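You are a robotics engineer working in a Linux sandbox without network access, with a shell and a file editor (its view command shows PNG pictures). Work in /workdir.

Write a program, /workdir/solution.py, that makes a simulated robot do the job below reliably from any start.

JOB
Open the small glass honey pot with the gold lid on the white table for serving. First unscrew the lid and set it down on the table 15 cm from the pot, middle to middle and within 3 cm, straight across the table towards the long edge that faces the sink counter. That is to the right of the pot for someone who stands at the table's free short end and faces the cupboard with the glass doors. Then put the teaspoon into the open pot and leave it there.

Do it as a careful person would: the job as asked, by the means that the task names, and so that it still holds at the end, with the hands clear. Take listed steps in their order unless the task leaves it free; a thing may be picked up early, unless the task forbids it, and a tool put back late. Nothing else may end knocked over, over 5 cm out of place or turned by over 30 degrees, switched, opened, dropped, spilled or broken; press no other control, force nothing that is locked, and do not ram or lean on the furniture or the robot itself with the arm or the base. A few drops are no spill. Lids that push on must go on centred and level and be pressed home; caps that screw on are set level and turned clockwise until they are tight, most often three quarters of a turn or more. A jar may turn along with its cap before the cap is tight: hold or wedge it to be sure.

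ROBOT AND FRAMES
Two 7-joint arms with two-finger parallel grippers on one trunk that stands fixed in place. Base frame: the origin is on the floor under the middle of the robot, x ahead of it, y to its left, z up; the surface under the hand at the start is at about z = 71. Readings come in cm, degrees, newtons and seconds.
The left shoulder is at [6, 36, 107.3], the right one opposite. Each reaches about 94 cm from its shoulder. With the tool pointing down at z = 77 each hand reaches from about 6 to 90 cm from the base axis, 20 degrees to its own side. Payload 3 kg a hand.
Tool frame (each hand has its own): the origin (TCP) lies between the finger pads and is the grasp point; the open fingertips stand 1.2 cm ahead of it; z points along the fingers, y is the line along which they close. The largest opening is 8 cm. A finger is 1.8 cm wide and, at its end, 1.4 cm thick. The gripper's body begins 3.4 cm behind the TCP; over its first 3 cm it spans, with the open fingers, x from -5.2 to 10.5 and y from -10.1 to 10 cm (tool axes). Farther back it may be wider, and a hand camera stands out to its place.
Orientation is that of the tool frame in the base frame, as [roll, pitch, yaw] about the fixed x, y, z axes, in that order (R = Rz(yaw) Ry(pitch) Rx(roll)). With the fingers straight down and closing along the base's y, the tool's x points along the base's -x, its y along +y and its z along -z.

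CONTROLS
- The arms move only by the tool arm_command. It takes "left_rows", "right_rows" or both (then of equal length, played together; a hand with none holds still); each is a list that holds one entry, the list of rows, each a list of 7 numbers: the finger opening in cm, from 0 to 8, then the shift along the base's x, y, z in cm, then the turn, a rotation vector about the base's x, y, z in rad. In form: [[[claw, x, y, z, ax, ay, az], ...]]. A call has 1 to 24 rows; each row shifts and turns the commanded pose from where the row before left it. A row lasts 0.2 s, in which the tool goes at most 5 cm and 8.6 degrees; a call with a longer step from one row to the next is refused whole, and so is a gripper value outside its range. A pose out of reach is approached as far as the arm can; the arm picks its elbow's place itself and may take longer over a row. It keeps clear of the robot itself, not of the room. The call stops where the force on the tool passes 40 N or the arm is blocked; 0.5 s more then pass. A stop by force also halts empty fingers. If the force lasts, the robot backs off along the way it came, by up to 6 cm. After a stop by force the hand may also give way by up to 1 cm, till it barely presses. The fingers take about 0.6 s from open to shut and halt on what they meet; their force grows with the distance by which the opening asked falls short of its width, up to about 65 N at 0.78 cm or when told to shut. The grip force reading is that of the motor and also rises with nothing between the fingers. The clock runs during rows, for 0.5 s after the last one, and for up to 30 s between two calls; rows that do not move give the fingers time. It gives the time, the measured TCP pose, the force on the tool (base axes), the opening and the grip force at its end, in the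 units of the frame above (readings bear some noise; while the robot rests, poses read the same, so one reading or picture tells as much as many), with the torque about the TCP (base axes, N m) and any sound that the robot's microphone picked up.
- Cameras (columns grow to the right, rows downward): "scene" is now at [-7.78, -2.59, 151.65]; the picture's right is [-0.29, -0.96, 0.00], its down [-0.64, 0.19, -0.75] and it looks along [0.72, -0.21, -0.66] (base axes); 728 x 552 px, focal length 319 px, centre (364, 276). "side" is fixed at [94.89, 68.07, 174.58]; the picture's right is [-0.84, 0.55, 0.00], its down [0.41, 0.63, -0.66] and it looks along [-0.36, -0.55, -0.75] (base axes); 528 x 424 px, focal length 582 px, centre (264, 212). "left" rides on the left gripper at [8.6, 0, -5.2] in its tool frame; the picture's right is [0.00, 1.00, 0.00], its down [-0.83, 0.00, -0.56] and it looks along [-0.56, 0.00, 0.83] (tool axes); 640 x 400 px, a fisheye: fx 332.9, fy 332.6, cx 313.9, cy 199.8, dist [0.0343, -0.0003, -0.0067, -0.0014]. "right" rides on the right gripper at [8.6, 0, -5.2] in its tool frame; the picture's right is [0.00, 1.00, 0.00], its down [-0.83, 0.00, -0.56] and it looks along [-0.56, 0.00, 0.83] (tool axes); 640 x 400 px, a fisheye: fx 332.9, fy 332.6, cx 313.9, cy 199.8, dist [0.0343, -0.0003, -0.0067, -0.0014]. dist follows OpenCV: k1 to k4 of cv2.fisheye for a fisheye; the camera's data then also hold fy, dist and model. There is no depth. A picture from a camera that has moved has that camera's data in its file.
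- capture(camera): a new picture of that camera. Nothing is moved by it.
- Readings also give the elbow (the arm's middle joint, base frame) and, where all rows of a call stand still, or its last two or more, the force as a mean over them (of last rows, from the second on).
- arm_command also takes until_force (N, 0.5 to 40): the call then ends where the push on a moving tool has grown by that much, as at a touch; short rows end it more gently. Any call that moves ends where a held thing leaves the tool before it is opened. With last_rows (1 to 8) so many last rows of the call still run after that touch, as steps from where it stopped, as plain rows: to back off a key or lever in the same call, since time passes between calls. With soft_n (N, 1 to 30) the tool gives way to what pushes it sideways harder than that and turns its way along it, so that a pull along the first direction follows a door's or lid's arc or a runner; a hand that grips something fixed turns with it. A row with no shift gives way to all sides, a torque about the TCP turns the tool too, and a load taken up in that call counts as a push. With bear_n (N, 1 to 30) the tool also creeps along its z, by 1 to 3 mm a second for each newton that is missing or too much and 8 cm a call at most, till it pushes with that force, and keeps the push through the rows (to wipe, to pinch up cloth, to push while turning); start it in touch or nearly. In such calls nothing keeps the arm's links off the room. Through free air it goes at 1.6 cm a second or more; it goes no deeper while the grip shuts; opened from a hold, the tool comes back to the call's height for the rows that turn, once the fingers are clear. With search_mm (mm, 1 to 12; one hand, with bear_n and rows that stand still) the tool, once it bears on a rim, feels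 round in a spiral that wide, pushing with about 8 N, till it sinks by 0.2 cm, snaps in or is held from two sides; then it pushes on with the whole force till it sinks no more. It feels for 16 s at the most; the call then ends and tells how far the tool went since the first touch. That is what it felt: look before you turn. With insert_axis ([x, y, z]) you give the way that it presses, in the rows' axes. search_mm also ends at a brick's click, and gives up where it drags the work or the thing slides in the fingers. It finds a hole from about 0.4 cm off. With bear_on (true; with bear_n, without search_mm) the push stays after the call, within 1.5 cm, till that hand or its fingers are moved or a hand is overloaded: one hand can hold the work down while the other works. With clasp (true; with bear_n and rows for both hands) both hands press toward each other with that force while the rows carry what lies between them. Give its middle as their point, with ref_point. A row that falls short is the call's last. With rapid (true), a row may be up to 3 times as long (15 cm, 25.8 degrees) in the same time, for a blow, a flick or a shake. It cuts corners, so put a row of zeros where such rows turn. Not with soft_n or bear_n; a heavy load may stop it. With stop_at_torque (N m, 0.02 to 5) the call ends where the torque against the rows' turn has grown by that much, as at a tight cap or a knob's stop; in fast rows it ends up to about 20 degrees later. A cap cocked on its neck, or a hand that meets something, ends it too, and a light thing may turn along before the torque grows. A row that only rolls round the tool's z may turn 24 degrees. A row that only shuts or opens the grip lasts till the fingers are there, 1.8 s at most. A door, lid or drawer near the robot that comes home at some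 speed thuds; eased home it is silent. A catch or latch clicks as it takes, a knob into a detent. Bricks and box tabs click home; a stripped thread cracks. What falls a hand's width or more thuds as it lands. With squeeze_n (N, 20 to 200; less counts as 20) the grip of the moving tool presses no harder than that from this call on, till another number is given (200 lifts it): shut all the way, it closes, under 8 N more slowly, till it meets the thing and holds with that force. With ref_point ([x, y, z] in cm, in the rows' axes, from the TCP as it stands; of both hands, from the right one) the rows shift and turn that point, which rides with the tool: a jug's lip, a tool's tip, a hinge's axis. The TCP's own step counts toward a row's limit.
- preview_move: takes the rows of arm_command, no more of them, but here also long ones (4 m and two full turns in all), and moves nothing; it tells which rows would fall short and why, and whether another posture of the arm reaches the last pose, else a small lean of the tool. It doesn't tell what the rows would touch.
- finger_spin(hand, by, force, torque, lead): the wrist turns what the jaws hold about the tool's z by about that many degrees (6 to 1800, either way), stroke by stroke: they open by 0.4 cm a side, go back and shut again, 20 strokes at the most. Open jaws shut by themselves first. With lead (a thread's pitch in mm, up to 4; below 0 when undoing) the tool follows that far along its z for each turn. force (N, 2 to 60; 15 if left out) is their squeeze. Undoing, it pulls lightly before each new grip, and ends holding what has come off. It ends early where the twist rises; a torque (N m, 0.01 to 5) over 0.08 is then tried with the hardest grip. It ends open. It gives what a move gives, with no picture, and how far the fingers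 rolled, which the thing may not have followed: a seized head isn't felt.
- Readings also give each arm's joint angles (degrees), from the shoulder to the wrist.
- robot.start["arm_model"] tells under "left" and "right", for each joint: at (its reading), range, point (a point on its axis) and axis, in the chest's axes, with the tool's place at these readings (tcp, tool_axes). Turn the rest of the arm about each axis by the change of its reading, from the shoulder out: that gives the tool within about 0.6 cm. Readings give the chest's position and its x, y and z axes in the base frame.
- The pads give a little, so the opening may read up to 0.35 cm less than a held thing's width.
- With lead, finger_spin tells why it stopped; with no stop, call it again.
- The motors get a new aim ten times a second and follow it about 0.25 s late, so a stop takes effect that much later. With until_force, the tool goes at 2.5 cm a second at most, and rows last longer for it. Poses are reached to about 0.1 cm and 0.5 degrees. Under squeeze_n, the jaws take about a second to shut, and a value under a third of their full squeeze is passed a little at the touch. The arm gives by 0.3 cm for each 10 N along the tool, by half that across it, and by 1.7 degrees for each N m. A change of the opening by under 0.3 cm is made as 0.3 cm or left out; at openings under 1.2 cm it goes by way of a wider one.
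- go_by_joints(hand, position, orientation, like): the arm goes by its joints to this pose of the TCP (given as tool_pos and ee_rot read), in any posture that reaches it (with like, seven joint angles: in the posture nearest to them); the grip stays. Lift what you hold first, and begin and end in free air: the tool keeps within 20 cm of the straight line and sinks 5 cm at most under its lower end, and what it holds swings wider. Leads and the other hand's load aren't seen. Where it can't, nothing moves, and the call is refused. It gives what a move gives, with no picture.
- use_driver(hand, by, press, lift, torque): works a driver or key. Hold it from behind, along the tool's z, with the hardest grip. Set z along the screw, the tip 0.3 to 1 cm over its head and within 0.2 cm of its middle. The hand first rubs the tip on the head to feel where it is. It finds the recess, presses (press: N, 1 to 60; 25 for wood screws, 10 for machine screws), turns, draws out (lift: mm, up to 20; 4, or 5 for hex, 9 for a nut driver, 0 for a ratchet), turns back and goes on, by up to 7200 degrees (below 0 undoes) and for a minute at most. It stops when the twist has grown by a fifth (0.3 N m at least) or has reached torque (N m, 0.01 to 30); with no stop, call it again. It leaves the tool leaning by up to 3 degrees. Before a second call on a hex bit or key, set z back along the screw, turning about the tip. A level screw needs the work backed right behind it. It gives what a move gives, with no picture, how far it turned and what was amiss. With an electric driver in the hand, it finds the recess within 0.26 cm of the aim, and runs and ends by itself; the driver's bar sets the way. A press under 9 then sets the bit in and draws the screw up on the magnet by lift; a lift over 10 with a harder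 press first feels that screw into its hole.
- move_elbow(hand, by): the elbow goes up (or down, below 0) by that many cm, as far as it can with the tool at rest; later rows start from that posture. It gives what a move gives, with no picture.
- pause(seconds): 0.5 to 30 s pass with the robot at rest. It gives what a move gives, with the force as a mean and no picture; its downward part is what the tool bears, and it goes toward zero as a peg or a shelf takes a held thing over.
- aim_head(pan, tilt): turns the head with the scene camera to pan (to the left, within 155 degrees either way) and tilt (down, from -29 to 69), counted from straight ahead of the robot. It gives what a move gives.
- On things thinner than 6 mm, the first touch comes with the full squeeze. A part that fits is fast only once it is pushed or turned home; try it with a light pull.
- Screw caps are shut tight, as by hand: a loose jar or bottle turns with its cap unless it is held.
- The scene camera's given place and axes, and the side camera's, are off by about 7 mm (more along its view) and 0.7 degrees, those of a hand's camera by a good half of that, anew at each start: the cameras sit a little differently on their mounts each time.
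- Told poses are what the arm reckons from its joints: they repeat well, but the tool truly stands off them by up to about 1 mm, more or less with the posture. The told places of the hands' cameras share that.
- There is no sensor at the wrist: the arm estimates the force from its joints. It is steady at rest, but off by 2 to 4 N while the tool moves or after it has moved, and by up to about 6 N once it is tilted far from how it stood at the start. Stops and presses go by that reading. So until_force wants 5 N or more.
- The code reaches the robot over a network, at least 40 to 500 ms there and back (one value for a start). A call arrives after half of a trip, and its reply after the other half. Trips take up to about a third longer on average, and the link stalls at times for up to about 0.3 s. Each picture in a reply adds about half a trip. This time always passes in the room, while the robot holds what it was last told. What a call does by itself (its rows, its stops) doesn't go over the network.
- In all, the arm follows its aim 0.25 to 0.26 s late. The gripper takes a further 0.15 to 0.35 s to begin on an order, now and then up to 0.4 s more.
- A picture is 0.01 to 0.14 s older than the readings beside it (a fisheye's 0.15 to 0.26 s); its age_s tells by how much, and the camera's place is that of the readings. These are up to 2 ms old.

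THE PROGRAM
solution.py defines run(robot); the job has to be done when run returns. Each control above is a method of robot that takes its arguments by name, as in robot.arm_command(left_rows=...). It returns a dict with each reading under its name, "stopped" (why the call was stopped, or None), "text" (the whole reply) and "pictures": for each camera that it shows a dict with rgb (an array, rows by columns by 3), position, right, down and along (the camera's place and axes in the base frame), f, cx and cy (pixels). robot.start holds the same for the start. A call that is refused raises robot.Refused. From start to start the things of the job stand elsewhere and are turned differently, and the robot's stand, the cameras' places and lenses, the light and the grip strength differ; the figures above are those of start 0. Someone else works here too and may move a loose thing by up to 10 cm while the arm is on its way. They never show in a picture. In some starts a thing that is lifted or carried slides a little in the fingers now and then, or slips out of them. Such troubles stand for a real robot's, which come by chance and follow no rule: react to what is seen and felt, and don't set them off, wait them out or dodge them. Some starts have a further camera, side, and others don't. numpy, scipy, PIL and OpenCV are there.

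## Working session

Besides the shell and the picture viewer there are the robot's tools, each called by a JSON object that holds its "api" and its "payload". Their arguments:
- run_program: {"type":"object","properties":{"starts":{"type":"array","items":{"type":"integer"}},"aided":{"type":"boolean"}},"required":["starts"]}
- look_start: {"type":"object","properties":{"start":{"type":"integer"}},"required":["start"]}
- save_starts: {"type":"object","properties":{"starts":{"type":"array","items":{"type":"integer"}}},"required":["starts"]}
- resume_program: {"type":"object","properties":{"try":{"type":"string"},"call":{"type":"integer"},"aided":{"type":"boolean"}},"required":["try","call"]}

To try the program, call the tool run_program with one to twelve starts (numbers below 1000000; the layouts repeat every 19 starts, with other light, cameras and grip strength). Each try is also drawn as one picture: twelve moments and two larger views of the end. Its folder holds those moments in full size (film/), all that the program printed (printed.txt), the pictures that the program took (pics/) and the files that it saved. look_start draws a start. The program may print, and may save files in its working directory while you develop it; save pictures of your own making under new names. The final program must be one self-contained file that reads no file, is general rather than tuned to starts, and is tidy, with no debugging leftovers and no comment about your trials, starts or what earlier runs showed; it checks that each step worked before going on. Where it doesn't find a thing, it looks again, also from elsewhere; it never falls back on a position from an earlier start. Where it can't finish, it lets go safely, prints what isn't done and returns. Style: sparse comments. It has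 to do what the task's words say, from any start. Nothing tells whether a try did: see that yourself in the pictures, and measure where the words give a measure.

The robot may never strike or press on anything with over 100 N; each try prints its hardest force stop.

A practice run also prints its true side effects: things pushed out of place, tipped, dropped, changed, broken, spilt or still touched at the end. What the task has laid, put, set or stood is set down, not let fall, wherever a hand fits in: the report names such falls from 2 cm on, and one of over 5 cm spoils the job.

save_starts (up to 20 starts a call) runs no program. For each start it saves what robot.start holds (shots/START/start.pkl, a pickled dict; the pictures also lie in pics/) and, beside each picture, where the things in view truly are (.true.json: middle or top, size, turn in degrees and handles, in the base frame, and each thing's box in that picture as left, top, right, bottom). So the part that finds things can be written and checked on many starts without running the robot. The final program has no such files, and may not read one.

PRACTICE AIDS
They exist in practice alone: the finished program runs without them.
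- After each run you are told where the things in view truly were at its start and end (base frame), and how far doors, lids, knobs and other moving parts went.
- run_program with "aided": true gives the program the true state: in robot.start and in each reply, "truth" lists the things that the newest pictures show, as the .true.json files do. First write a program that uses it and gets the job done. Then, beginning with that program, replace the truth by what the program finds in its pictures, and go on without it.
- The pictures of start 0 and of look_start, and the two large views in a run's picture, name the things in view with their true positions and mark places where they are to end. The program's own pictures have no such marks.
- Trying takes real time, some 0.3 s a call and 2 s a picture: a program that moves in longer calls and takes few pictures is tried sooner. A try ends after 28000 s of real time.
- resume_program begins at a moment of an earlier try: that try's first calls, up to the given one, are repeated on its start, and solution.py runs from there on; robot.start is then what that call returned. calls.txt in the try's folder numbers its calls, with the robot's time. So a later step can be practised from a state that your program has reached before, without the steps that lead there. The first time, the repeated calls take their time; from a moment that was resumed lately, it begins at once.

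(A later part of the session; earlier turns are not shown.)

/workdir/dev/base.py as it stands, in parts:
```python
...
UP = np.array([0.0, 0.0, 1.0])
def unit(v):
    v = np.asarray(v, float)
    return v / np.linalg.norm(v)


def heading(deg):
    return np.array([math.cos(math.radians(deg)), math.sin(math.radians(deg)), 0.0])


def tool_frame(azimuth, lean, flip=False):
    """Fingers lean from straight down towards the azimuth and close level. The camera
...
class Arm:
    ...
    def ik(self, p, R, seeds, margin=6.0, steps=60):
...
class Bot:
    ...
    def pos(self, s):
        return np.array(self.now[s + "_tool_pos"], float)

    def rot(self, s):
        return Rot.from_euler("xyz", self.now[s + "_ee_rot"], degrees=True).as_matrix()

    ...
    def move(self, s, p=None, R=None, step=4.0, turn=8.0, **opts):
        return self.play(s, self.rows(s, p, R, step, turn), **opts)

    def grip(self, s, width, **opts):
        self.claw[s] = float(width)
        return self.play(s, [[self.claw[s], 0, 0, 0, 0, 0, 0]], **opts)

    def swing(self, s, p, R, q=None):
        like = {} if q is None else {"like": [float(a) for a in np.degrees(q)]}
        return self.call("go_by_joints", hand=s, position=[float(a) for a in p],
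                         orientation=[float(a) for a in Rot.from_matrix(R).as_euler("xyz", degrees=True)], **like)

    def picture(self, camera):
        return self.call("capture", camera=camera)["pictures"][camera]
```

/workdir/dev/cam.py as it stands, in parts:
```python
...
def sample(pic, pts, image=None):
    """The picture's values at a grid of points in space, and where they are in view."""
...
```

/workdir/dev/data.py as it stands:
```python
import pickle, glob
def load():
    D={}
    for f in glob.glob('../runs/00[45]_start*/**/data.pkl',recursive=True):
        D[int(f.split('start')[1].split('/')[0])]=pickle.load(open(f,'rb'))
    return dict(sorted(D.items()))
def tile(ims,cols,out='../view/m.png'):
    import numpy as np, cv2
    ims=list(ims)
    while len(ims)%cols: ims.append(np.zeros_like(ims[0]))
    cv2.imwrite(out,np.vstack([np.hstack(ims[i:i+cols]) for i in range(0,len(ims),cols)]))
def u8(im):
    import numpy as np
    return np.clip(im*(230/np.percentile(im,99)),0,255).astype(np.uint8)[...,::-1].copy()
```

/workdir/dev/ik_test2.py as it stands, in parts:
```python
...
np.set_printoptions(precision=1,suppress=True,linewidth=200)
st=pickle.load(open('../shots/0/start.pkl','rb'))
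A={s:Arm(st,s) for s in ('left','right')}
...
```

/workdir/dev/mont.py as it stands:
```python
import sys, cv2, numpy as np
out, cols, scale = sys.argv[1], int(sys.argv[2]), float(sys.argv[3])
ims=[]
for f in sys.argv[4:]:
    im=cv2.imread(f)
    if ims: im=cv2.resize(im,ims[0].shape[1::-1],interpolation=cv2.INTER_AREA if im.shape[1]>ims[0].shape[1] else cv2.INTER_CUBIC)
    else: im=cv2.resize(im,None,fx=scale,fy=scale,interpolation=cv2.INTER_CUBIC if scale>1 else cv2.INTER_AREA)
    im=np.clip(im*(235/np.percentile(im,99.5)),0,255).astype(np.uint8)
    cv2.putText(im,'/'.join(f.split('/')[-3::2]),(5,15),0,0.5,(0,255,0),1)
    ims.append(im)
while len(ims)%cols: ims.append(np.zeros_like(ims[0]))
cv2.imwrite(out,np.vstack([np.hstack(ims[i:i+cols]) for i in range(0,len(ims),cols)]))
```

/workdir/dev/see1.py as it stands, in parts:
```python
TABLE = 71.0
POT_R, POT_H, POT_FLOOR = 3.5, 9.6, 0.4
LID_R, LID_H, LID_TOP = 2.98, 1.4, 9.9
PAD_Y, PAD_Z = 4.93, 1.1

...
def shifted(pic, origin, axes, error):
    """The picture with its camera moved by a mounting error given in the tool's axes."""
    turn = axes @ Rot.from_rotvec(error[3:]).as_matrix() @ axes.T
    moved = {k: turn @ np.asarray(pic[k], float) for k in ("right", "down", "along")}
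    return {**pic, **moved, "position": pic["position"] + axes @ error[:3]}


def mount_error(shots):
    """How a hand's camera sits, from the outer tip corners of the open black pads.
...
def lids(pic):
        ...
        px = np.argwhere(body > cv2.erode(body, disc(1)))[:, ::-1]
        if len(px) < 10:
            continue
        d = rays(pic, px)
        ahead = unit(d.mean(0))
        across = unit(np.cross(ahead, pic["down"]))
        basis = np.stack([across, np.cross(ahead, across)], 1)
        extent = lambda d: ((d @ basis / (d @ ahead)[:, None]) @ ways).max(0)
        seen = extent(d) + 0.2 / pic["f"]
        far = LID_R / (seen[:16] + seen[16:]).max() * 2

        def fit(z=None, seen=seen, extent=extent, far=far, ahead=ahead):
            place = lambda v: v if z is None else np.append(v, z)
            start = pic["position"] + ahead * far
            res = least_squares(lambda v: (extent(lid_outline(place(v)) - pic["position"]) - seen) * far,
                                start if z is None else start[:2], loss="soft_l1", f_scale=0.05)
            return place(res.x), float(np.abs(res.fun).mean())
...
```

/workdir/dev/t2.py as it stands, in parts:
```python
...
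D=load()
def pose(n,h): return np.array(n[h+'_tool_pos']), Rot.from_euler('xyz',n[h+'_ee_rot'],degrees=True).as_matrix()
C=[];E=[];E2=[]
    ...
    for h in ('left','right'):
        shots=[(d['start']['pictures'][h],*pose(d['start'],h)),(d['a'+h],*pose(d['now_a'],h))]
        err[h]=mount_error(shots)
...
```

View /workdir/view/m.png

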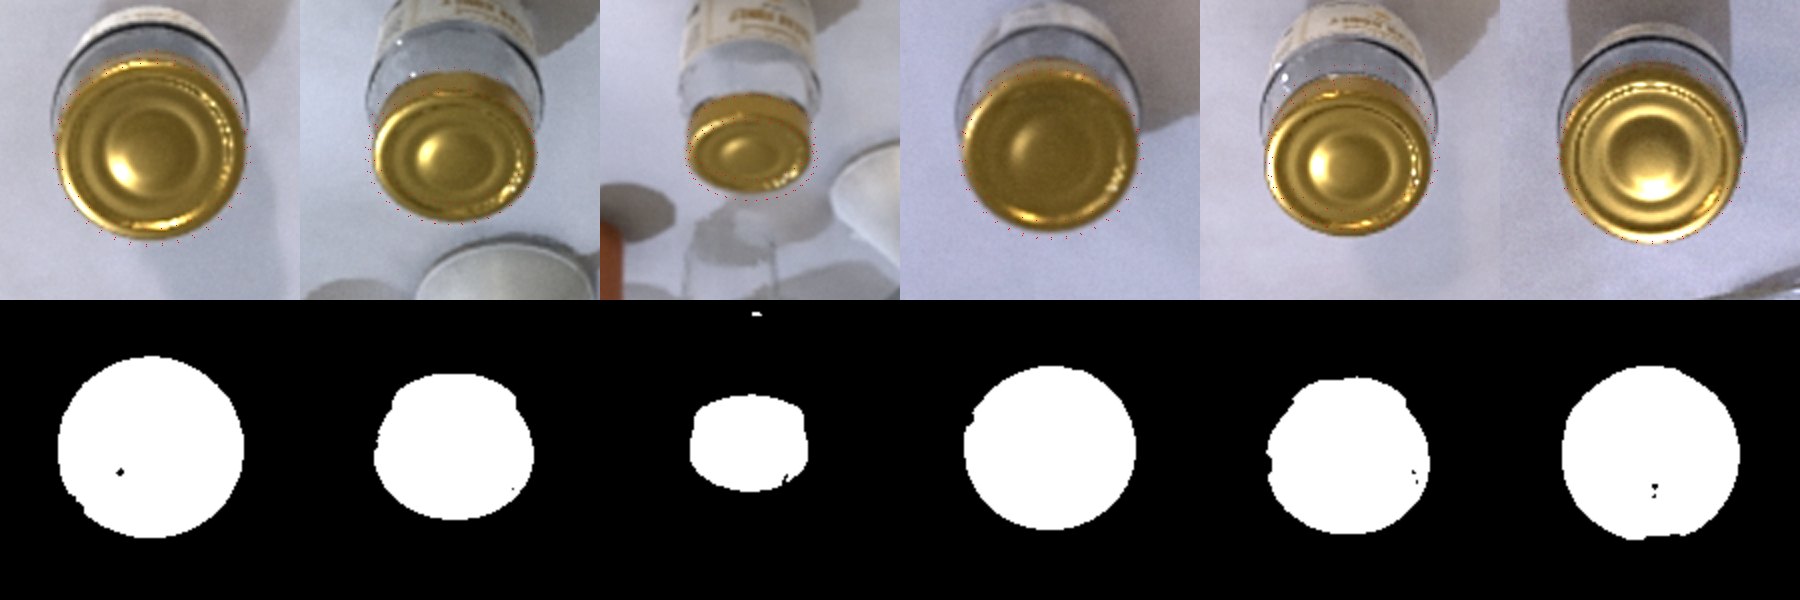

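```bash
cd /workdir/dev && sed -i 's/LID_R, LID_H, LID_TOP = 2.98, 1.4, 9.9/LID_R, LID_H, LID_TOP = 2.87, 1.36, 9.9/; s/PAD_Y, PAD_Z = 4.93, 1.1/PAD_Y, PAD_Z = 4.98, 1.1/; s/extent(d) + 0.2 \/ pic/extent(d) + 1.25 \/ pic/' see1.py && python3 t2.py | tail -8
cat > t4.py <<'E'
for f in ('base','cam','see1'): exec(open(f+'.py').read())
from data import *
D=load()
def pose(n,h): return np.array(n[h+'_tool_pos']), Rot.from_euler('xyz',n[h+'_ee_rot'],degrees=True).as_matrix()
ims=[]
for s,d in D.items():
    h,pic,p,R=d['sp']
    e=mount_error([(d['start']['pictures'][h],*pose(d['start'],h)),(d['a'+h],*pose(d['now_a'],h))])
    pc=shifted(pic,p,R,e); c=np.array(d['spoon']['centre']); a=heading(d['spoon']['yaw']); n=np.cross(UP,a)
    u,v=np.meshgrid(np.arange(-9,9,.04),np.arange(3,-3,-.04))
    im,_=sample(pc,c+u[...,None]*a+v[...,None]*n)
    im=u8(im)
    for k in (-7,0,7): cv2.drawMarker(im,(int((k+9)/.04),75),(0,0,255),0,5)
    dd=unit(c-pc['position'])
    cv2.putText(im,f'{s} {dd@a:.2f} {dd@n:.2f}',(5,15),0,.5,(0,255,0))
    ims.append(im)
tile(ims,4)
# profile from the side view
import json
for run,f,tag in (('002_start0','027_left',0),('002_start0','022_left',1)):
    pic={k:(np.array(v) if isinstance(v,list) else v) for k,v in json.load(open(f'../runs/{run}/pics/{f}.json')).items()}
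    pic['rgb']=cv2.imread(f'../runs/{run}/pics/{f}.png')[...,::-1]
    st=pickle.load(open('../shots/0/start.pkl','rb')); p,R=pose(st,'left'); e=mount_error([(st['pictures']['left'],p,R)])
    B=lambda q: np.column_stack([q['right'],q['down'],q['along']])
    R2=B(pic)@B(st['pictures']['left']).T@R
    pc=shifted(pic,p,R2,e)
    u,v=np.meshgrid(np.arange(-9,9,.02),np.arange(3,-2,-.02))
    im=u8(sample(pc,np.array([77.6,2.8,71])+u[...,None]*heading(83)+v[...,None]*UP)[0])
    for k in range(-7,8):
        for z in (0,1): cv2.drawMarker(im,(int((k+9)/.02),int((3-z)/.02)),(0,0,255),0,5)
    if tag==0: cv2.imwrite('../view/m2.png',im)
E
python3 t4.py; python3 -c "
import cv2,numpy as np
a=cv2.imread('../view/m.png');b=cv2.imread('../view/m2.png'); cv2.imwrite('../view/m.png',np.vstack([a,np.hstack([b,b*0])]))"
```

```text
32 [-0.02 -0.17  0.39] 0.03 [ 0.17 -0.24] 0.06 | [-0.22 -0.05  0.2 ] 0.05 [-0.04 -0.09] 0.05 | [-0.6  -0.17  0.47] 0.05 [-0.17  0.11] 0.05
33 [-0.16  0.09 -0.1 ] 0.03 [-0.21  0.07] 0.03 | [-0.77  0.03  0.62] 0.05 [-0.27 -0.29] 0.06 | [-0.32  0.08  0.04] 0.04 [-0.29  0.09] 0.04
34 [-0.16 -0.12  0.08] 0.02 [-0.13 -0.1 ] 0.02 | [-0.06 -0.26 -0.04] 0.03 [-0.09 -0.24] 0.03 | [-0.52 -0.18 -0.07] 0.03 [-0.58 -0.21] 0.03
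35 [-0.51  0.03  0.06] 0.03 [-0.45  0.02] 0.03 | [-1.31 -0.24  0.38] 0.06 [-0.83 -0.22] 0.06 | none
36 [-0.03 -0.04  0.14] 0.02 [ 0.   -0.07] 0.03 | [-0.08 -0.5  -0.16] 0.04 [-0.18 -0.44] 0.04 | [ 0.07  0.05 -0.35] 0.04 [-0.14 -0.1 ] 0.04
37 [-0.02 -0.22 -0.13] 0.02 [-0.05 -0.24] 0.03 | [-0.27 -0.42 -0.42] 0.06 [-0.49 -0.22] 0.06 | [ 0.02 -0.15 -0.4 ] 0.04 [-0.2  -0.29] 0.05
[5.   1.05 3.7 ] [0.23 0.41 3.62] [ 5.58  1.97 16.51]
[ 0.11 -0.05  0.04] [0.13 0.09 0.22] [ 0.14 -0.05 -0.02] [0.15 0.09 0.07]
```

View /workdir/view/m.png

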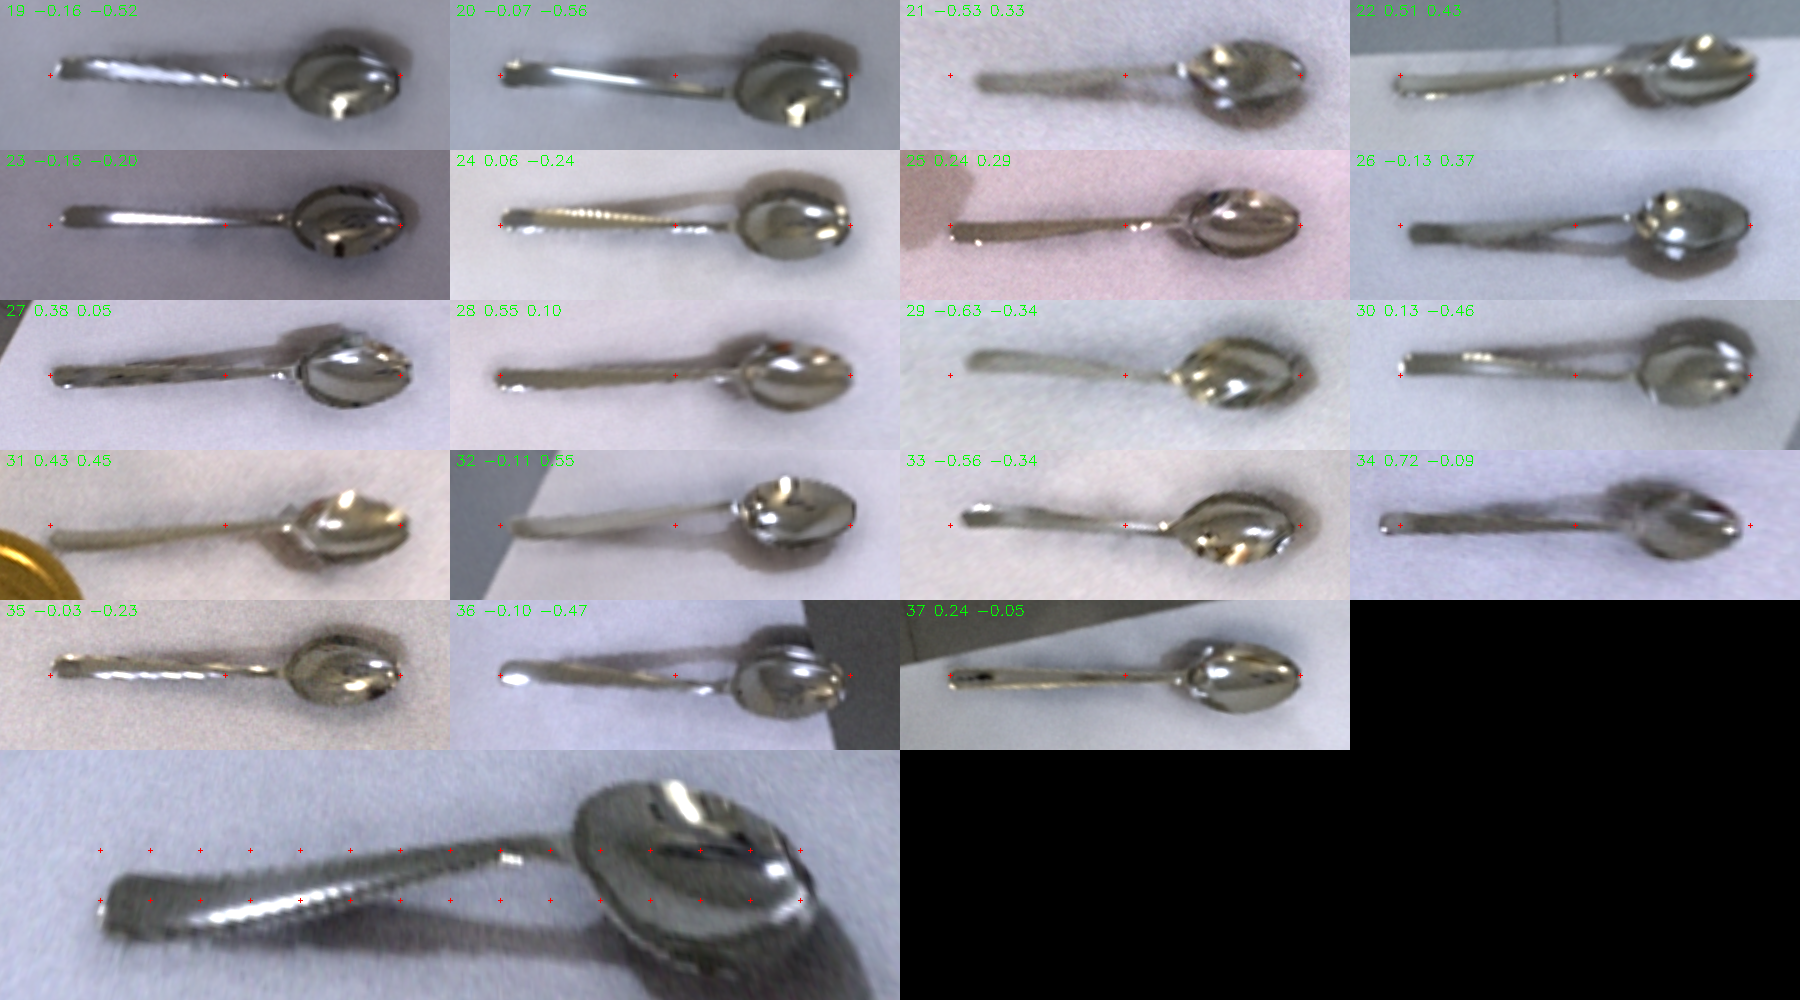

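```bash
cd /workdir/dev && sed -i 's/PAD_Y, PAD_Z = 4.98, 1.1/PAD_Y, PAD_Z = 4.97, 1.17/' see1.py && python3 t2.py | tail -1; cat > exp4.py <<'E'

def thing(b, name):
    for t in b.now.get("truth", []):
        if t["name"] == name and "centre" in t:
            return t

def show(b, tag, r=None, s="right"):
    n = b.now
    t = thing(b, "teaspoon")
    loc = t and b.rot(s).T @ (np.array(t["centre"]) - b.pos(s))
    print(tag, r and r["stopped"] and r["stopped"][:60], f"{n[s+'_tool_pos']} F {n[s+'_contact_force']} w {n[s+'_gripper_width']}", t and (t["centre"], t["yaw"], t["tilt"], t["foot_top_z"]), loc)

def run(robot):
    np.set_printoptions(precision=2, suppress=True)
    b = Bot(robot)
    s = "right"
    b.move("left", [50, 35, 105])
    first = True
    for lean, u in ((30, -3.6), (40, -3.6), (20, -3.6), (30, -4.6)):
        b.picture("scene")
        t = thing(b, "teaspoon")
        c, az = np.array(t["centre"]), t["yaw"]
        R = tool_frame(az, lean, True)
        tip = R @ [-0.9, 0, 1.2]
        g = c + heading(az) * u; g[2] = TABLE
        p = g - tip
        if first:
            a = b.arm[s]
            q, ok = a.ik(p + UP * 15, R, np.radians([[30, 20, 10, 110, 0, 50, -170], [30, 20, 10, 110, 0, 50, 100]]))
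            print(np.degrees(q), ok)
            b.swing(s, p + UP * 15, R, q[0])
            first = False
        b.claw[s] = 2.6
        b.move(s, p + UP * 4, R)
        b.picture(s)
        b.move(s, p + UP * 0.6, R, step=1.5)
        show(b, f"lean {lean} u {u} model z {p[2]:.2f} pre")
        r = b.move(s, p - UP * 0.8, R, step=0.1, until_force=6)
        show(b, "touch", r)
        p = b.pos(s)
        show(b, "grip", b.grip(s, 0))
        show(b, "lift", b.move(s, p + UP * 5, R, step=1))
        b.picture(s)
        b.move(s, p + UP * 18, R)
        R2 = tool_frame(az + 180, 90 - lean, False)
        R3 = tool_frame(az + 180 - 100, 90 - lean, False)
        mid = Rot.from_rotvec(UP * math.radians(-100)).as_matrix() @ R
        show(b, "yaw", b.move(s, p + UP * 18 + [4, -8, 0], mid))
        show(b, "upright", b.move(s, None, R3))
        print(b.now[s + "_joint angles"])
        b.picture(s)
        b.picture("scene")
        show(b, "seen")
        b.move(s, None, mid)
        b.move(s, p + UP * 18, R)
        b.move(s, p + UP * 1, R)
        b.move(s, p + UP * 0.1, R, step=0.5)
        show(b, "open", b.grip(s, 2.6))
        b.move(s, p + UP * 8, R)
E
cat base.py cam.py see1.py exp4.py > ../solution.py
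```

```text
[ 0.09 -0.05  0.12] [0.13 0.09 0.22] [ 0.16 -0.05 -0.02] [0.15 0.09 0.07]
```

{"api": "run_program", "payload": {"starts": [5], "aided": true}}

```text
start 5: the program ran to its end; ended at 114 s after 78 calls; force stops 0; side effects: none; picture: runs/006_start5/film.png
truly, at the start (base frame, cm): honey jar middle [85.8, 0.1, 75.8], turned -135.0 degrees; lid middle [85.8, 0.1, 80.2], turned -135.0 degrees; work table top [119.2, -39.2, 71.0], turned -135.0 degrees; teaspoon middle [56.3, 9.2, 71.7], turned 48.0 degrees; honey jar top [85.8, 0.1, 71.4], turned -135.0 degrees
truly, at the end (base frame, cm): honey jar middle [85.8, 0.1, 75.8], turned -135.0 degrees; lid middle [85.8, 0.1, 80.2], turned -135.0 degrees; work table top [119.2, -39.2, 71.0], turned -135.0 degrees; teaspoon middle [55.2, -0.5, 71.7], turned 1.0 degrees; honey jar top [85.8, 0.1, 71.4], turned -135.0 degrees
6, 96.9, 72.3, 96.6, -145.4]
seen None [58.16, -4.55, 90.39] F [-3.6, 0.5, -1.2] w 0.63 ([57.5, -3.8, 87.2], 127.0, 92, [80.2, 94.2]) [1.82 0.02 2.81]
open None [54.16, 3.36, 72.63] F [-2.4, 0.2, 0.8] w 2.63 ([56.1, 5.6, 71.7], 50.0, 0, [71.0, 72.4]) [1.68 0.04 2.61]
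lean 20 u -3.6 model z 72.44 pre None [54.0, 3.18, 72.98] F [-2.3, 0.6, 0.3] w 2.63 ([56.1, 5.6, 71.7], 50.0, 0, [71.0, 72.4]) [2.58 0.06 2.29]
touch stopped in row 9 (right hand): the force on the tool changed [54.06, 3.15, 72.43] F [-1.4, -1.6, 0.5] w 2.63 ([56.1, 5.6, 71.7], 50.0, 0, [71.0, 72.4]) [ 2.75 -0.01  1.78]
grip None [54.06, 3.15, 72.43] F [-2.1, 0.9, 0.5] w 0.63 ([56.2, 5.6, 71.7], 49.0, 0, [71.0, 72.4]) [2.8  0.06 1.81]
lift None [54.12, 3.13, 77.45] F [-1.2, -0.2, -1.7] w 0.63 ([56.3, 5.6, 76.7], 49.0, 1, [75.9, 77.5]) [2.84 0.08 1.83]
yaw stopped in row 7 (right hand): the held thing left the tool; [56.05, -0.87, 90.39] F [-1.1, -0.1, -0.3] w 0.0 ([55.2, -0.5, 71.7], 1.0, 4, [70.9, 72.6]) [-7.07 -0.39 17.32]
upright None [56.1, -0.93, 90.43] F [-5.9, 1.3, -2.7] w 0.0 ([55.2, -0.5, 71.7], 1.0, 5, [70.9, 72.5]) [17.3   0.34  7.23]
[5.6, 42.3, 15.3, 95.3, 52.5, 84.4, -136.5]
seen None [56.1, -0.93, 90.43] F [-5.9, 1.3, -2.7] w 0.0 ([55.2, -0.5, 71.7], 1.0, 5, [70.9, 72.5]) [17.3   0.34  7.23]
open None [54.09, 3.12, 72.6] F [-2.1, 1.1, -0.6] w 2.59 ([55.2, -0.5, 71.7], 1.0, 5, [70.9, 72.5]) [-2.22  3.19  0.13]
lean 30 u -4.6 model z 72.49 pre None [50.69, -0.51, 73.1] F [-0.2, 1.3, 2.1] w 2.59 ([55.2, -0.5, 71.7], 1.0, 5, [70.9, 72.5]) [3.21 0.08 3.46]
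touch stopped in row 11 (right hand): the force on the tool change [50.73, -0.53, 72.47] F [-1.2, 0.0, 0.5] w 2.59 ([55.2, -0.5, 71.7], 1.0, 5, [70.9, 72.5]) [3.5  0.06 2.89]
grip None [50.8, -0.53, 72.48] F [0.9, 1.7, -1.0] w 0.7 ([55.3, -0.5, 71.7], 1.0, 6, [70.9, 72.6]) [3.49 0.05 2.94]
lift None [50.66, -0.58, 77.46] F [0.0, -0.8, -3.5] w 0.7 ([55.2, -0.6, 76.7], 1.0, 6, [75.8, 77.6]) [3.56 0.11 2.91]
yaw None [54.67, -8.61, 90.43] F [-2.2, 1.8, 2.0] w 0.7 ([54.0, -13.0, 89.6], -99.0, 6, [88.7, 90.6]) [ 3.43 -0.02  2.94]
upright None [54.72, -8.57, 90.47] F [-1.8, 0.1, -3.0] w 0.7 ([54.9, -7.8, 86.0], 58.0, 91, [79.0, 93.0]) [ 3.48 -0.04  2.91]
[63.3, 22.4, -46.5, 133.3, 103.7, 64.1, -141.4]
seen None [54.72, -8.57, 90.47] F [-1.8, 0.1, -3.0] w 0.7 ([54.9, -7.8, 86.0], 57.0, 91, [79.0, 93.0]) [ 3.48 -0.04  2.91]
open None [50.74, -0.51, 72.58] F [0.6, 1.8, 0.4] w 2.63 ([55.2, -0.5, 71.7], 1.0, 5, [70.9, 72.5]) [3.43 0.05 2.99]
```

```bash
cd /workdir/dev; cat ../runs/006_start5/printed.txt; python3 mont.py ../view/m.png 4 0.7 $(ls ../runs/006_start5/pics/*png | grep -v /000_ | grep right| head -12)
```

```text
[[  30.05   27.58   10.17  126.19   -6.86   -3.03 -183.19]
 [  74.6    31.91  -28.21  117.77   76.44   11.78  113.  ]] [ True  True]
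lean 30 u -3.6 model z 72.49 pre None [54.04, 6.64, 73.07] F [-1.4, 1.3, -0.9] w 2.66 ([56.3, 9.2, 71.7], 48.0, 0, [71.0, 72.4]) [ 2.27 -0.03  2.89]
touch stopped in row 9 (right hand): the force on the tool changed [54.03, 6.6, 72.49] F [-0.3, -1.2, 0.3] w 2.66 ([56.3, 9.2, 71.7], 48.0, 0, [71.0, 72.4]) [ 2.6  -0.04  2.41]
grip None [54.03, 6.61, 72.49] F [-0.6, -1.0, -0.2] w 0.67 ([56.3, 9.2, 71.7], 48.0, 0, [71.0, 72.5]) [ 2.59 -0.04  2.4 ]
lift None [54.08, 6.57, 77.44] F [-3.7, -1.6, 0.0] w 0.67 ([56.4, 9.1, 76.7], 48.0, 0, [76.0, 77.4]) [2.6  0.03 2.36]
yaw None [57.97, -1.42, 90.49] F [0.1, 0.2, 2.2] w 0.0 ([55.4, 7.1, 71.7], 50.0, 18, [70.6, 72.9]) [-16.58  -3.22  12.12]
upright None [58.02, -1.4, 90.51] F [-5.5, 1.8, -1.7] w 0.0 ([55.4, 7.1, 71.7], 50.0, 18, [70.6, 72.9]) [12.13 -3.11 16.62]
[30.1, 39.4, -14.0, 94.7, 62.5, 87.2, -139.3]
seen None [58.02, -1.4, 90.51] F [-5.5, 1.8, -1.7] w 0.0 ([55.4, 7.1, 71.7], 50.0, 18, [70.6, 72.9]) [12.13 -3.11 16.62]
open None [54.01, 6.67, 73.35] F [-0.5, 0.0, -0.5] w 2.59 ([56.5, 6.3, 71.7], 50.0, 5, [70.9, 72.5]) [0.38 2.09 2.13]
lean 40 u -3.6 model z 72.50 pre None [54.11, 3.46, 73.1] F [-1.2, -1.2, -1.1] w 2.59 ([56.5, 6.3, 71.7], 50.0, 5, [70.9, 72.5]) [1.93 0.02 3.47]
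touch stopped in row 11 (right hand): the force on the tool change [54.16, 3.41, 72.48] F [-1.1, 1.2, 0.4] w 2.59 ([56.5, 6.3, 71.7], 50.0, 5, [70.9, 72.5]) [ 2.34 -0.09  3.  ]
grip None [54.16, 3.4, 72.49] F [-2.9, 0.0, -0.2] w 0.67 ([56.6, 6.2, 71.7], 51.0, 4, [70.9, 72.5]) [2.33 0.05 3.  ]
lift None [54.12, 3.48, 77.45] F [-2.7, -1.0, -0.8] w 0.67 ([56.5, 6.3, 76.7], 51.0, 4, [75.8, 77.5]) [2.36 0.02 2.93]
yaw None [58.14, -4.59, 90.34] F [0.3, 2.6, -0.5] w 0.67 ([60.6, -7.5, 89.6], -49.0, 4, [88.7, 90.4]) [ 2.43 -0.01  3.02]
upright None [58.16, -4.55, 90.39] F [-3.6, 0.5, -1.2] w 0.63 ([57.5, -3.8, 87.2], 127.0, 92, [80.2, 94.2]) [1.82 0.02 2.81]
[56.5, 46.0, -48.6, 96.9, 72.3, 96.6, -145.4]
seen None [58.16, -4.55, 90.39] F [-3.6, 0.5, -1.2] w 0.63 ([57.5, -3.8, 87.2], 127.0, 92, [80.2, 94.2]) [1.82 0.02 2.81]
open None [54.16, 3.36, 72.63] F [-2.4, 0.2, 0.8] w 2.63 ([56.1, 5.6, 71.7], 50.0, 0, [71.0, 72.4]) [1.68 0.04 2.61]
lean 20 u -3.6 model z 72.44 pre None [54.0, 3.18, 72.98] F [-2.3, 0.6, 0.3] w 2.63 ([56.1, 5.6, 71.7], 50.0, 0, [71.0, 72.4]) [2.58 0.06 2.29]
touch stopped in row 9 (right hand): the force on the tool changed [54.06, 3.15, 72.43] F [-1.4, -1.6, 0.5] w 2.63 ([56.1, 5.6, 71.7], 50.0, 0, [71.0, 72.4]) [ 2.75 -0.01  1.78]
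grip None [54.06, 3.15, 72.43] F [-2.1, 0.9, 0.5] w 0.63 ([56.2, 5.6, 71.7], 49.0, 0, [71.0, 72.4]) [2.8  0.06 1.81]
lift None [54.12, 3.13, 77.45] F [-1.2, -0.2, -1.7] w 0.63 ([56.3, 5.6, 76.7], 49.0, 1, [75.9, 77.5]) [2.84 0.08 1.83]
yaw stopped in row 7 (right hand): the held thing left the tool; [56.05, -0.87, 90.39] F [-1.1, -0.1, -0.3] w 0.0 ([55.2, -0.5, 71.7], 1.0, 4, [70.9, 72.6]) [-7.07 -0.39 17.32]
upright None [56.1, -0.93, 90.43] F [-5.9, 1.3, -2.7] w 0.0 ([55.2, -0.5, 71.7], 1.0, 5, [70.9, 72.5]) [17.3   0.34  7.23]
[5.6, 42.3, 15.3, 95.3, 52.5, 84.4, -136.5]
seen None [56.1, -0.93, 90.43] F [-5.9, 1.3, -2.7] w 0.0 ([55.2, -0.5, 71.7], 1.0, 5, [70.9, 72.5]) [17.3   0.34  7.23]
open None [54.09, 3.12, 72.6] F [-2.1, 1.1, -0.6] w 2.59 ([55.2, -0.5, 71.7], 1.0, 5, [70.9, 72.5]) [-2.22  3.19  0.13]
lean 30 u -4.6 model z 72.49 pre None [50.69, -0.51, 73.1] F [-0.2, 1.3, 2.1] w 2.59 ([55.2, -0.5, 71.7], 1.0, 5, [70.9, 72.5]) [3.21 0.08 3.46]
touch stopped in row 11 (right hand): the force on the tool change [50.73, -0.53, 72.47] F [-1.2, 0.0, 0.5] w 2.59 ([55.2, -0.5, 71.7], 1.0, 5, [70.9, 72.5]) [3.5  0.06 2.89]
grip None [50.8, -0.53, 72.48] F [0.9, 1.7, -1.0] w 0.7 ([55.3, -0.5, 71.7], 1.0, 6, [70.9, 72.6]) [3.49 0.05 2.94]
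lift None [50.66, -0.58, 77.46] F [0.0, -0.8, -3.5] w 0.7 ([55.2, -0.6, 76.7], 1.0, 6, [75.8, 77.6]) [3.56 0.11 2.91]
yaw None [54.67, -8.61, 90.43] F [-2.2, 1.8, 2.0] w 0.7 ([54.0, -13.0, 89.6], -99.0, 6, [88.7, 90.6]) [ 3.43 -0.02  2.94]
upright None [54.72, -8.57, 90.47] F [-1.8, 0.1, -3.0] w 0.7 ([54.9, -7.8, 86.0], 58.0, 91, [79.0, 93.0]) [ 3.48 -0.04  2.91]
[63.3, 22.4, -46.5, 133.3, 103.7, 64.1, -141.4]
seen None [54.72, -8.57, 90.47] F [-1.8, 0.1, -3.0] w 0.7 ([54.9, -7.8, 86.0], 57.0, 91, [79.0, 93.0]) [ 3.48 -0.04  2.91]
open None [50.74, -0.51, 72.58] F [0.6, 1.8, 0.4] w 2.63 ([55.2, -0.5, 71.7], 1.0, 5, [70.9, 72.5]) [3.43 0.05 2.99]
```

View /workdir/view/m.png

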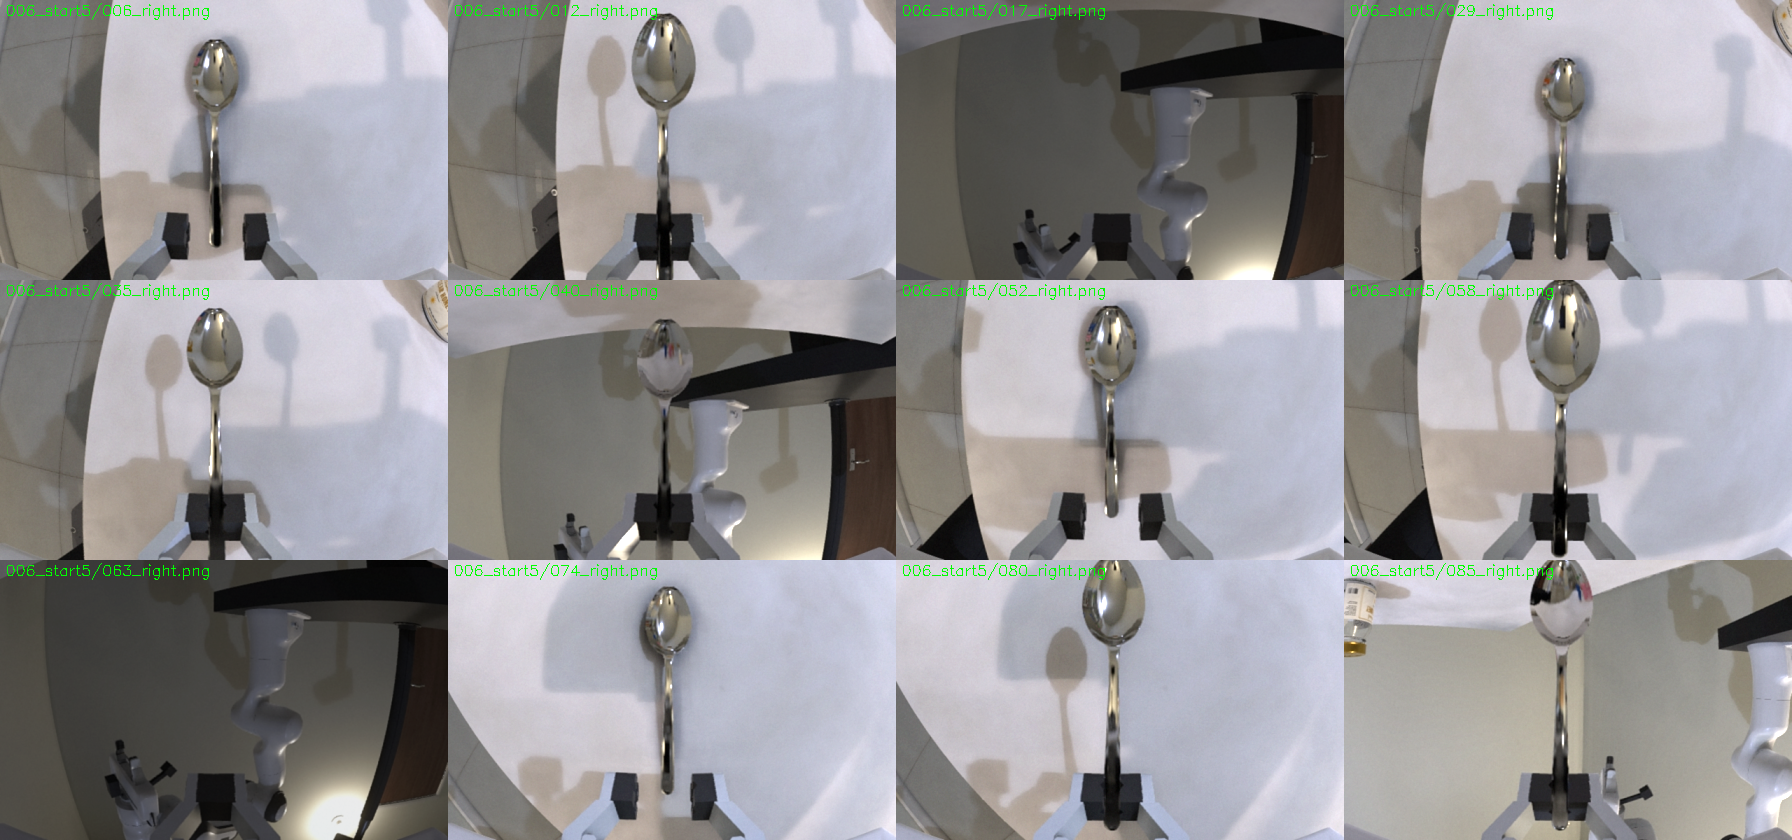

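```bash
cd /workdir/dev && cat > exp5.py <<'E'

def thing(b, name):
    for t in b.now.get("truth", []):
        if t["name"] == name and "centre" in t:
            return t

def run(robot):
    np.set_printoptions(precision=2, suppress=True)
    b = Bot(robot)
    s = "right"
    b.move("left", [50, 35, 105])
    first = True
    log = open("log.txt", "w")
    for lean, u in ((35, -3.6), (0, 0.8), (35, -3.6), (0, 0.8), (35, -3.6), (0, 0.8)):
        t = thing(b, "teaspoon")
        if not t: break
        c, az = np.array(t["centre"]), t["yaw"]
        if abs(az - 40) > 70 or c[2] < 70: break
        R = tool_frame(az, lean, True)
        g = c + heading(az) * u; g[2] = TABLE
        p = g - R @ [-0.9 if lean else 0, 0, 1.2]
        if first:
            q, ok = b.arm[s].ik(p + UP * 15, R, np.radians([[30, 20, 10, 110, 0, 50, -170]]))
            b.swing(s, p + UP * 15, R, q[0]); b.picture("scene")
            first = False
        b.claw[s] = 2.6
        b.move(s, p + UP * 4, R)
        b.move(s, p + UP * 0.4, R, step=1.5)
        b.move(s, p - UP * 0.8, R, step=0.1, until_force=6)
        p = b.pos(s)
        b.grip(s, 0)
        loc = lambda: b.rot(s).T @ (np.array(thing(b, "teaspoon")["centre"]) - b.pos(s))
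        last, t0 = loc(), b.now["clock"]
        msg = f"lean {lean} w {b.now[s + '_gripper_width']} t {t0}"
        home = np.array([57, -3, p[2]])
        Rh = tool_frame(45, lean, True)
        R2 = tool_frame(0, lean, True)
        for k, (pp, RR) in enumerate([(p + UP * 2, R), (p + UP * 6, R), (p + UP * 12, R), (home + UP * 18, Rh), (home + UP * 18, R2), (home + UP * 18, tool_frame(0, lean - 45, True)),
                       (home + UP * 18, tool_frame(0, lean - 70, True)), (home + UP * 18, R2), (home + UP * 10, Rh), (home + UP * 1, Rh), (home + UP * 0.1, Rh)]):
            r = b.move(s, pp, RR)
            now = loc()
            if np.linalg.norm(now - last) > 0.2:
                msg += f" | {k} dt {b.now['clock'] - t0:.1f} d {now - last} w {b.now[s + '_gripper_width']} {'STOP' if r['stopped'] else ''} z {b.pos(s)[2]}"
            last = now
            if b.now[s + "_gripper_width"] < 0.1: break
        print(msg, file=log)
        b.grip(s, 2.6)
        b.move(s, b.pos(s) + UP * 6, R)
    log.close()
E
cat base.py cam.py see1.py exp5.py > ../solution.py
```

```text
(no output)
```

{"api": "run_program", "payload": {"starts": [5,24,43,62,81,100], "aided": true}}

```text
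start 5: the program ran to its end; ended at 113 s after 82 calls; force stops 0; side effects: none; picture: runs/007_start5/film.png
truly, at the start (base frame, cm): honey jar middle [85.8, 0.1, 75.8], turned -135.0 degrees; lid middle [85.8, 0.1, 80.2], turned -135.0 degrees; work table top [119.2, -39.2, 71.0], turned -135.0 degrees; teaspoon middle [56.3, 9.2, 71.7], turned 48.0 degrees; honey jar top [85.8, 0.1, 71.4], turned -135.0 degrees
truly, at the end (base frame, cm): honey jar middle [85.8, 0.1, 75.8], turned -135.0 degrees; lid middle [85.8, 0.1, 80.2], turned -135.0 degrees; work table top [119.2, -39.2, 71.0], turned -135.0 degrees; teaspoon middle [58.8, -1.1, 71.7], turned 47.0 degrees; honey jar top [85.8, 0.1, 71.4], turned -135.0 degrees; plastic cup middle [91.3, -26.2, 76.0], turned -95.0 degrees; plastic cup middle [85.6, -34.7, 76.0], turned -135.0 degrees

start 24: the program ran to its end; ended at 137 s after 96 calls; force stops 0; side effects: none; picture: runs/007_start24/film.png
truly, at the start (base frame, cm): honey jar middle [85.8, 0.1, 75.8], turned -135.0 degrees; lid middle [85.8, 0.1, 80.2], turned -135.0 degrees; teaspoon middle [56.3, 9.2, 71.7], turned 48.0 degrees; honey jar top [85.8, 0.1, 71.4], turned -135.0 degrees
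truly, at the end (base frame, cm): honey jar middle [85.8, 0.1, 75.8], turned -135.0 degrees; lid middle [85.8, 0.1, 80.2], turned -135.0 degrees; teaspoon middle [50.6, -9.1, 71.7], turned 37.0 degrees; honey jar top [85.8, 0.1, 71.4], turned -135.0 degrees; plastic cup middle [91.3, -26.2, 76.0], turned -95.0 degrees; plastic cup middle [85.6, -34.7, 76.0], turned -135.0 degrees

start 43: the program ran to its end; ended at 138 s after 92 calls; force stops 0; side effects: none; picture: runs/007_start43/film.png
truly, at the start (base frame, cm): honey jar middle [85.8, 0.1, 75.8], turned -135.0 degrees; lid middle [85.8, 0.1, 80.2], turned -135.0 degrees; work table top [119.2, -39.2, 71.0], turned -135.0 degrees; teaspoon middle [56.3, 9.2, 71.7], turned 48.0 degrees; honey jar top [85.8, 0.1, 71.4], turned -135.0 degrees; plastic cup middle [85.6, -34.7, 76.0], turned -135.0 degrees
truly, at the end (base frame, cm): honey jar middle [85.8, 0.1, 75.8], turned -135.0 degrees; lid middle [85.8, 0.1, 80.2], turned -135.0 degrees; work table top [119.2, -39.2, 71.0], turned -135.0 degrees; teaspoon middle [56.5, -3.7, 71.8], turned 45.0 degrees; honey jar top [85.8, 0.1, 71.4], turned -135.0 degrees; plastic cup middle [91.3, -26.2, 76.0], turned -95.0 degrees; plastic cup middle [85.6, -34.7, 76.0], turned -135.0 degrees

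start 62: the program ran to its end; ended at 155 s after 105 calls; force stops 0; side effects: none; picture: runs/007_start62/film.png
truly, at the start (base frame, cm): honey jar middle [85.8, 0.1, 75.8], turned -135.0 degrees; lid middle [85.8, 0.1, 80.2], turned -135.0 degrees; work table top [119.1, -39.2, 71.0], turned -135.0 degrees; teaspoon middle [56.3, 9.2, 71.7], turned 48.0 degrees; honey jar top [85.8, 0.1, 71.4], turned -135.0 degrees; plastic cup middle [85.6, -34.7, 76.0], turned -135.0 degrees; plastic cup middle [91.3, -26.2, 76.0], turned -95.0 degrees
truly, at the end (base frame, cm): honey jar middle [85.8, 0.1, 75.8], turned -135.0 degrees; lid middle [85.8, 0.1, 80.2], turned -135.0 degrees; teaspoon middle [56.2, -3.9, 71.7], turned 45.0 degrees; honey jar top [85.8, 0.1, 71.4], turned -135.0 degrees; plastic cup middle [91.3, -26.2, 76.0], turned -95.0 degrees; plastic cup middle [85.6, -34.7, 76.0], turned -135.0 degrees

start 81: the program ran to its end; ended at 102 s after 71 calls; force stops 0; side effects: none; picture: runs/007_start81/film.png
truly, at the start (base frame, cm): honey jar middle [85.8, 0.1, 75.8], turned -135.0 degrees; lid middle [85.8, 0.1, 80.2], turned -135.0 degrees; work table top [119.2, -39.2, 71.0], turned -135.0 degrees; teaspoon middle [56.3, 9.2, 71.7], turned 48.0 degrees; honey jar top [85.8, 0.1, 71.4], turned -135.0 degrees; plastic cup middle [85.6, -34.7, 76.0], turned -135.0 degrees; plastic cup middle [91.3, -26.2, 76.0], turned -95.0 degrees
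truly, at the end (base frame, cm): honey jar middle [85.8, 0.1, 75.8], turned -135.0 degrees; lid middle [85.8, 0.1, 80.2], turned -135.0 degrees; teaspoon middle [45.9, -2.8, 71.7], turned -1.0 degrees; honey jar top [85.8, 0.1, 71.4], turned -135.0 degrees

start 100: the program ran to its end; ended at 135 s after 86 calls; force stops 0; side effects: none; picture: runs/007_start100/film.png
truly, at the start (base frame, cm): honey jar middle [85.8, 0.1, 75.8], turned -135.0 degrees; lid middle [85.8, 0.1, 80.2], turned -135.0 degrees; work table top [119.2, -39.2, 71.0], turned -135.0 degrees; teaspoon middle [56.3, 9.2, 71.7], turned 48.0 degrees; honey jar top [85.8, 0.1, 71.4], turned -135.0 degrees; plastic cup middle [85.6, -34.7, 76.0], turned -135.0 degrees
truly, at the end (base frame, cm): honey jar middle [85.8, 0.1, 75.8], turned -135.0 degrees; lid middle [85.8, 0.1, 80.2], turned -135.0 degrees; work table top [119.2, -39.2, 71.0], turned -135.0 degrees; teaspoon middle [56.4, -3.6, 71.7], turned 45.0 degrees; honey jar top [85.8, 0.1, 71.4], turned -135.0 degrees; plastic cup middle [91.3, -26.2, 76.0], turned -95.0 degrees; plastic cup middle [85.6, -34.7, 76.0], turned -135.0 degrees
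```

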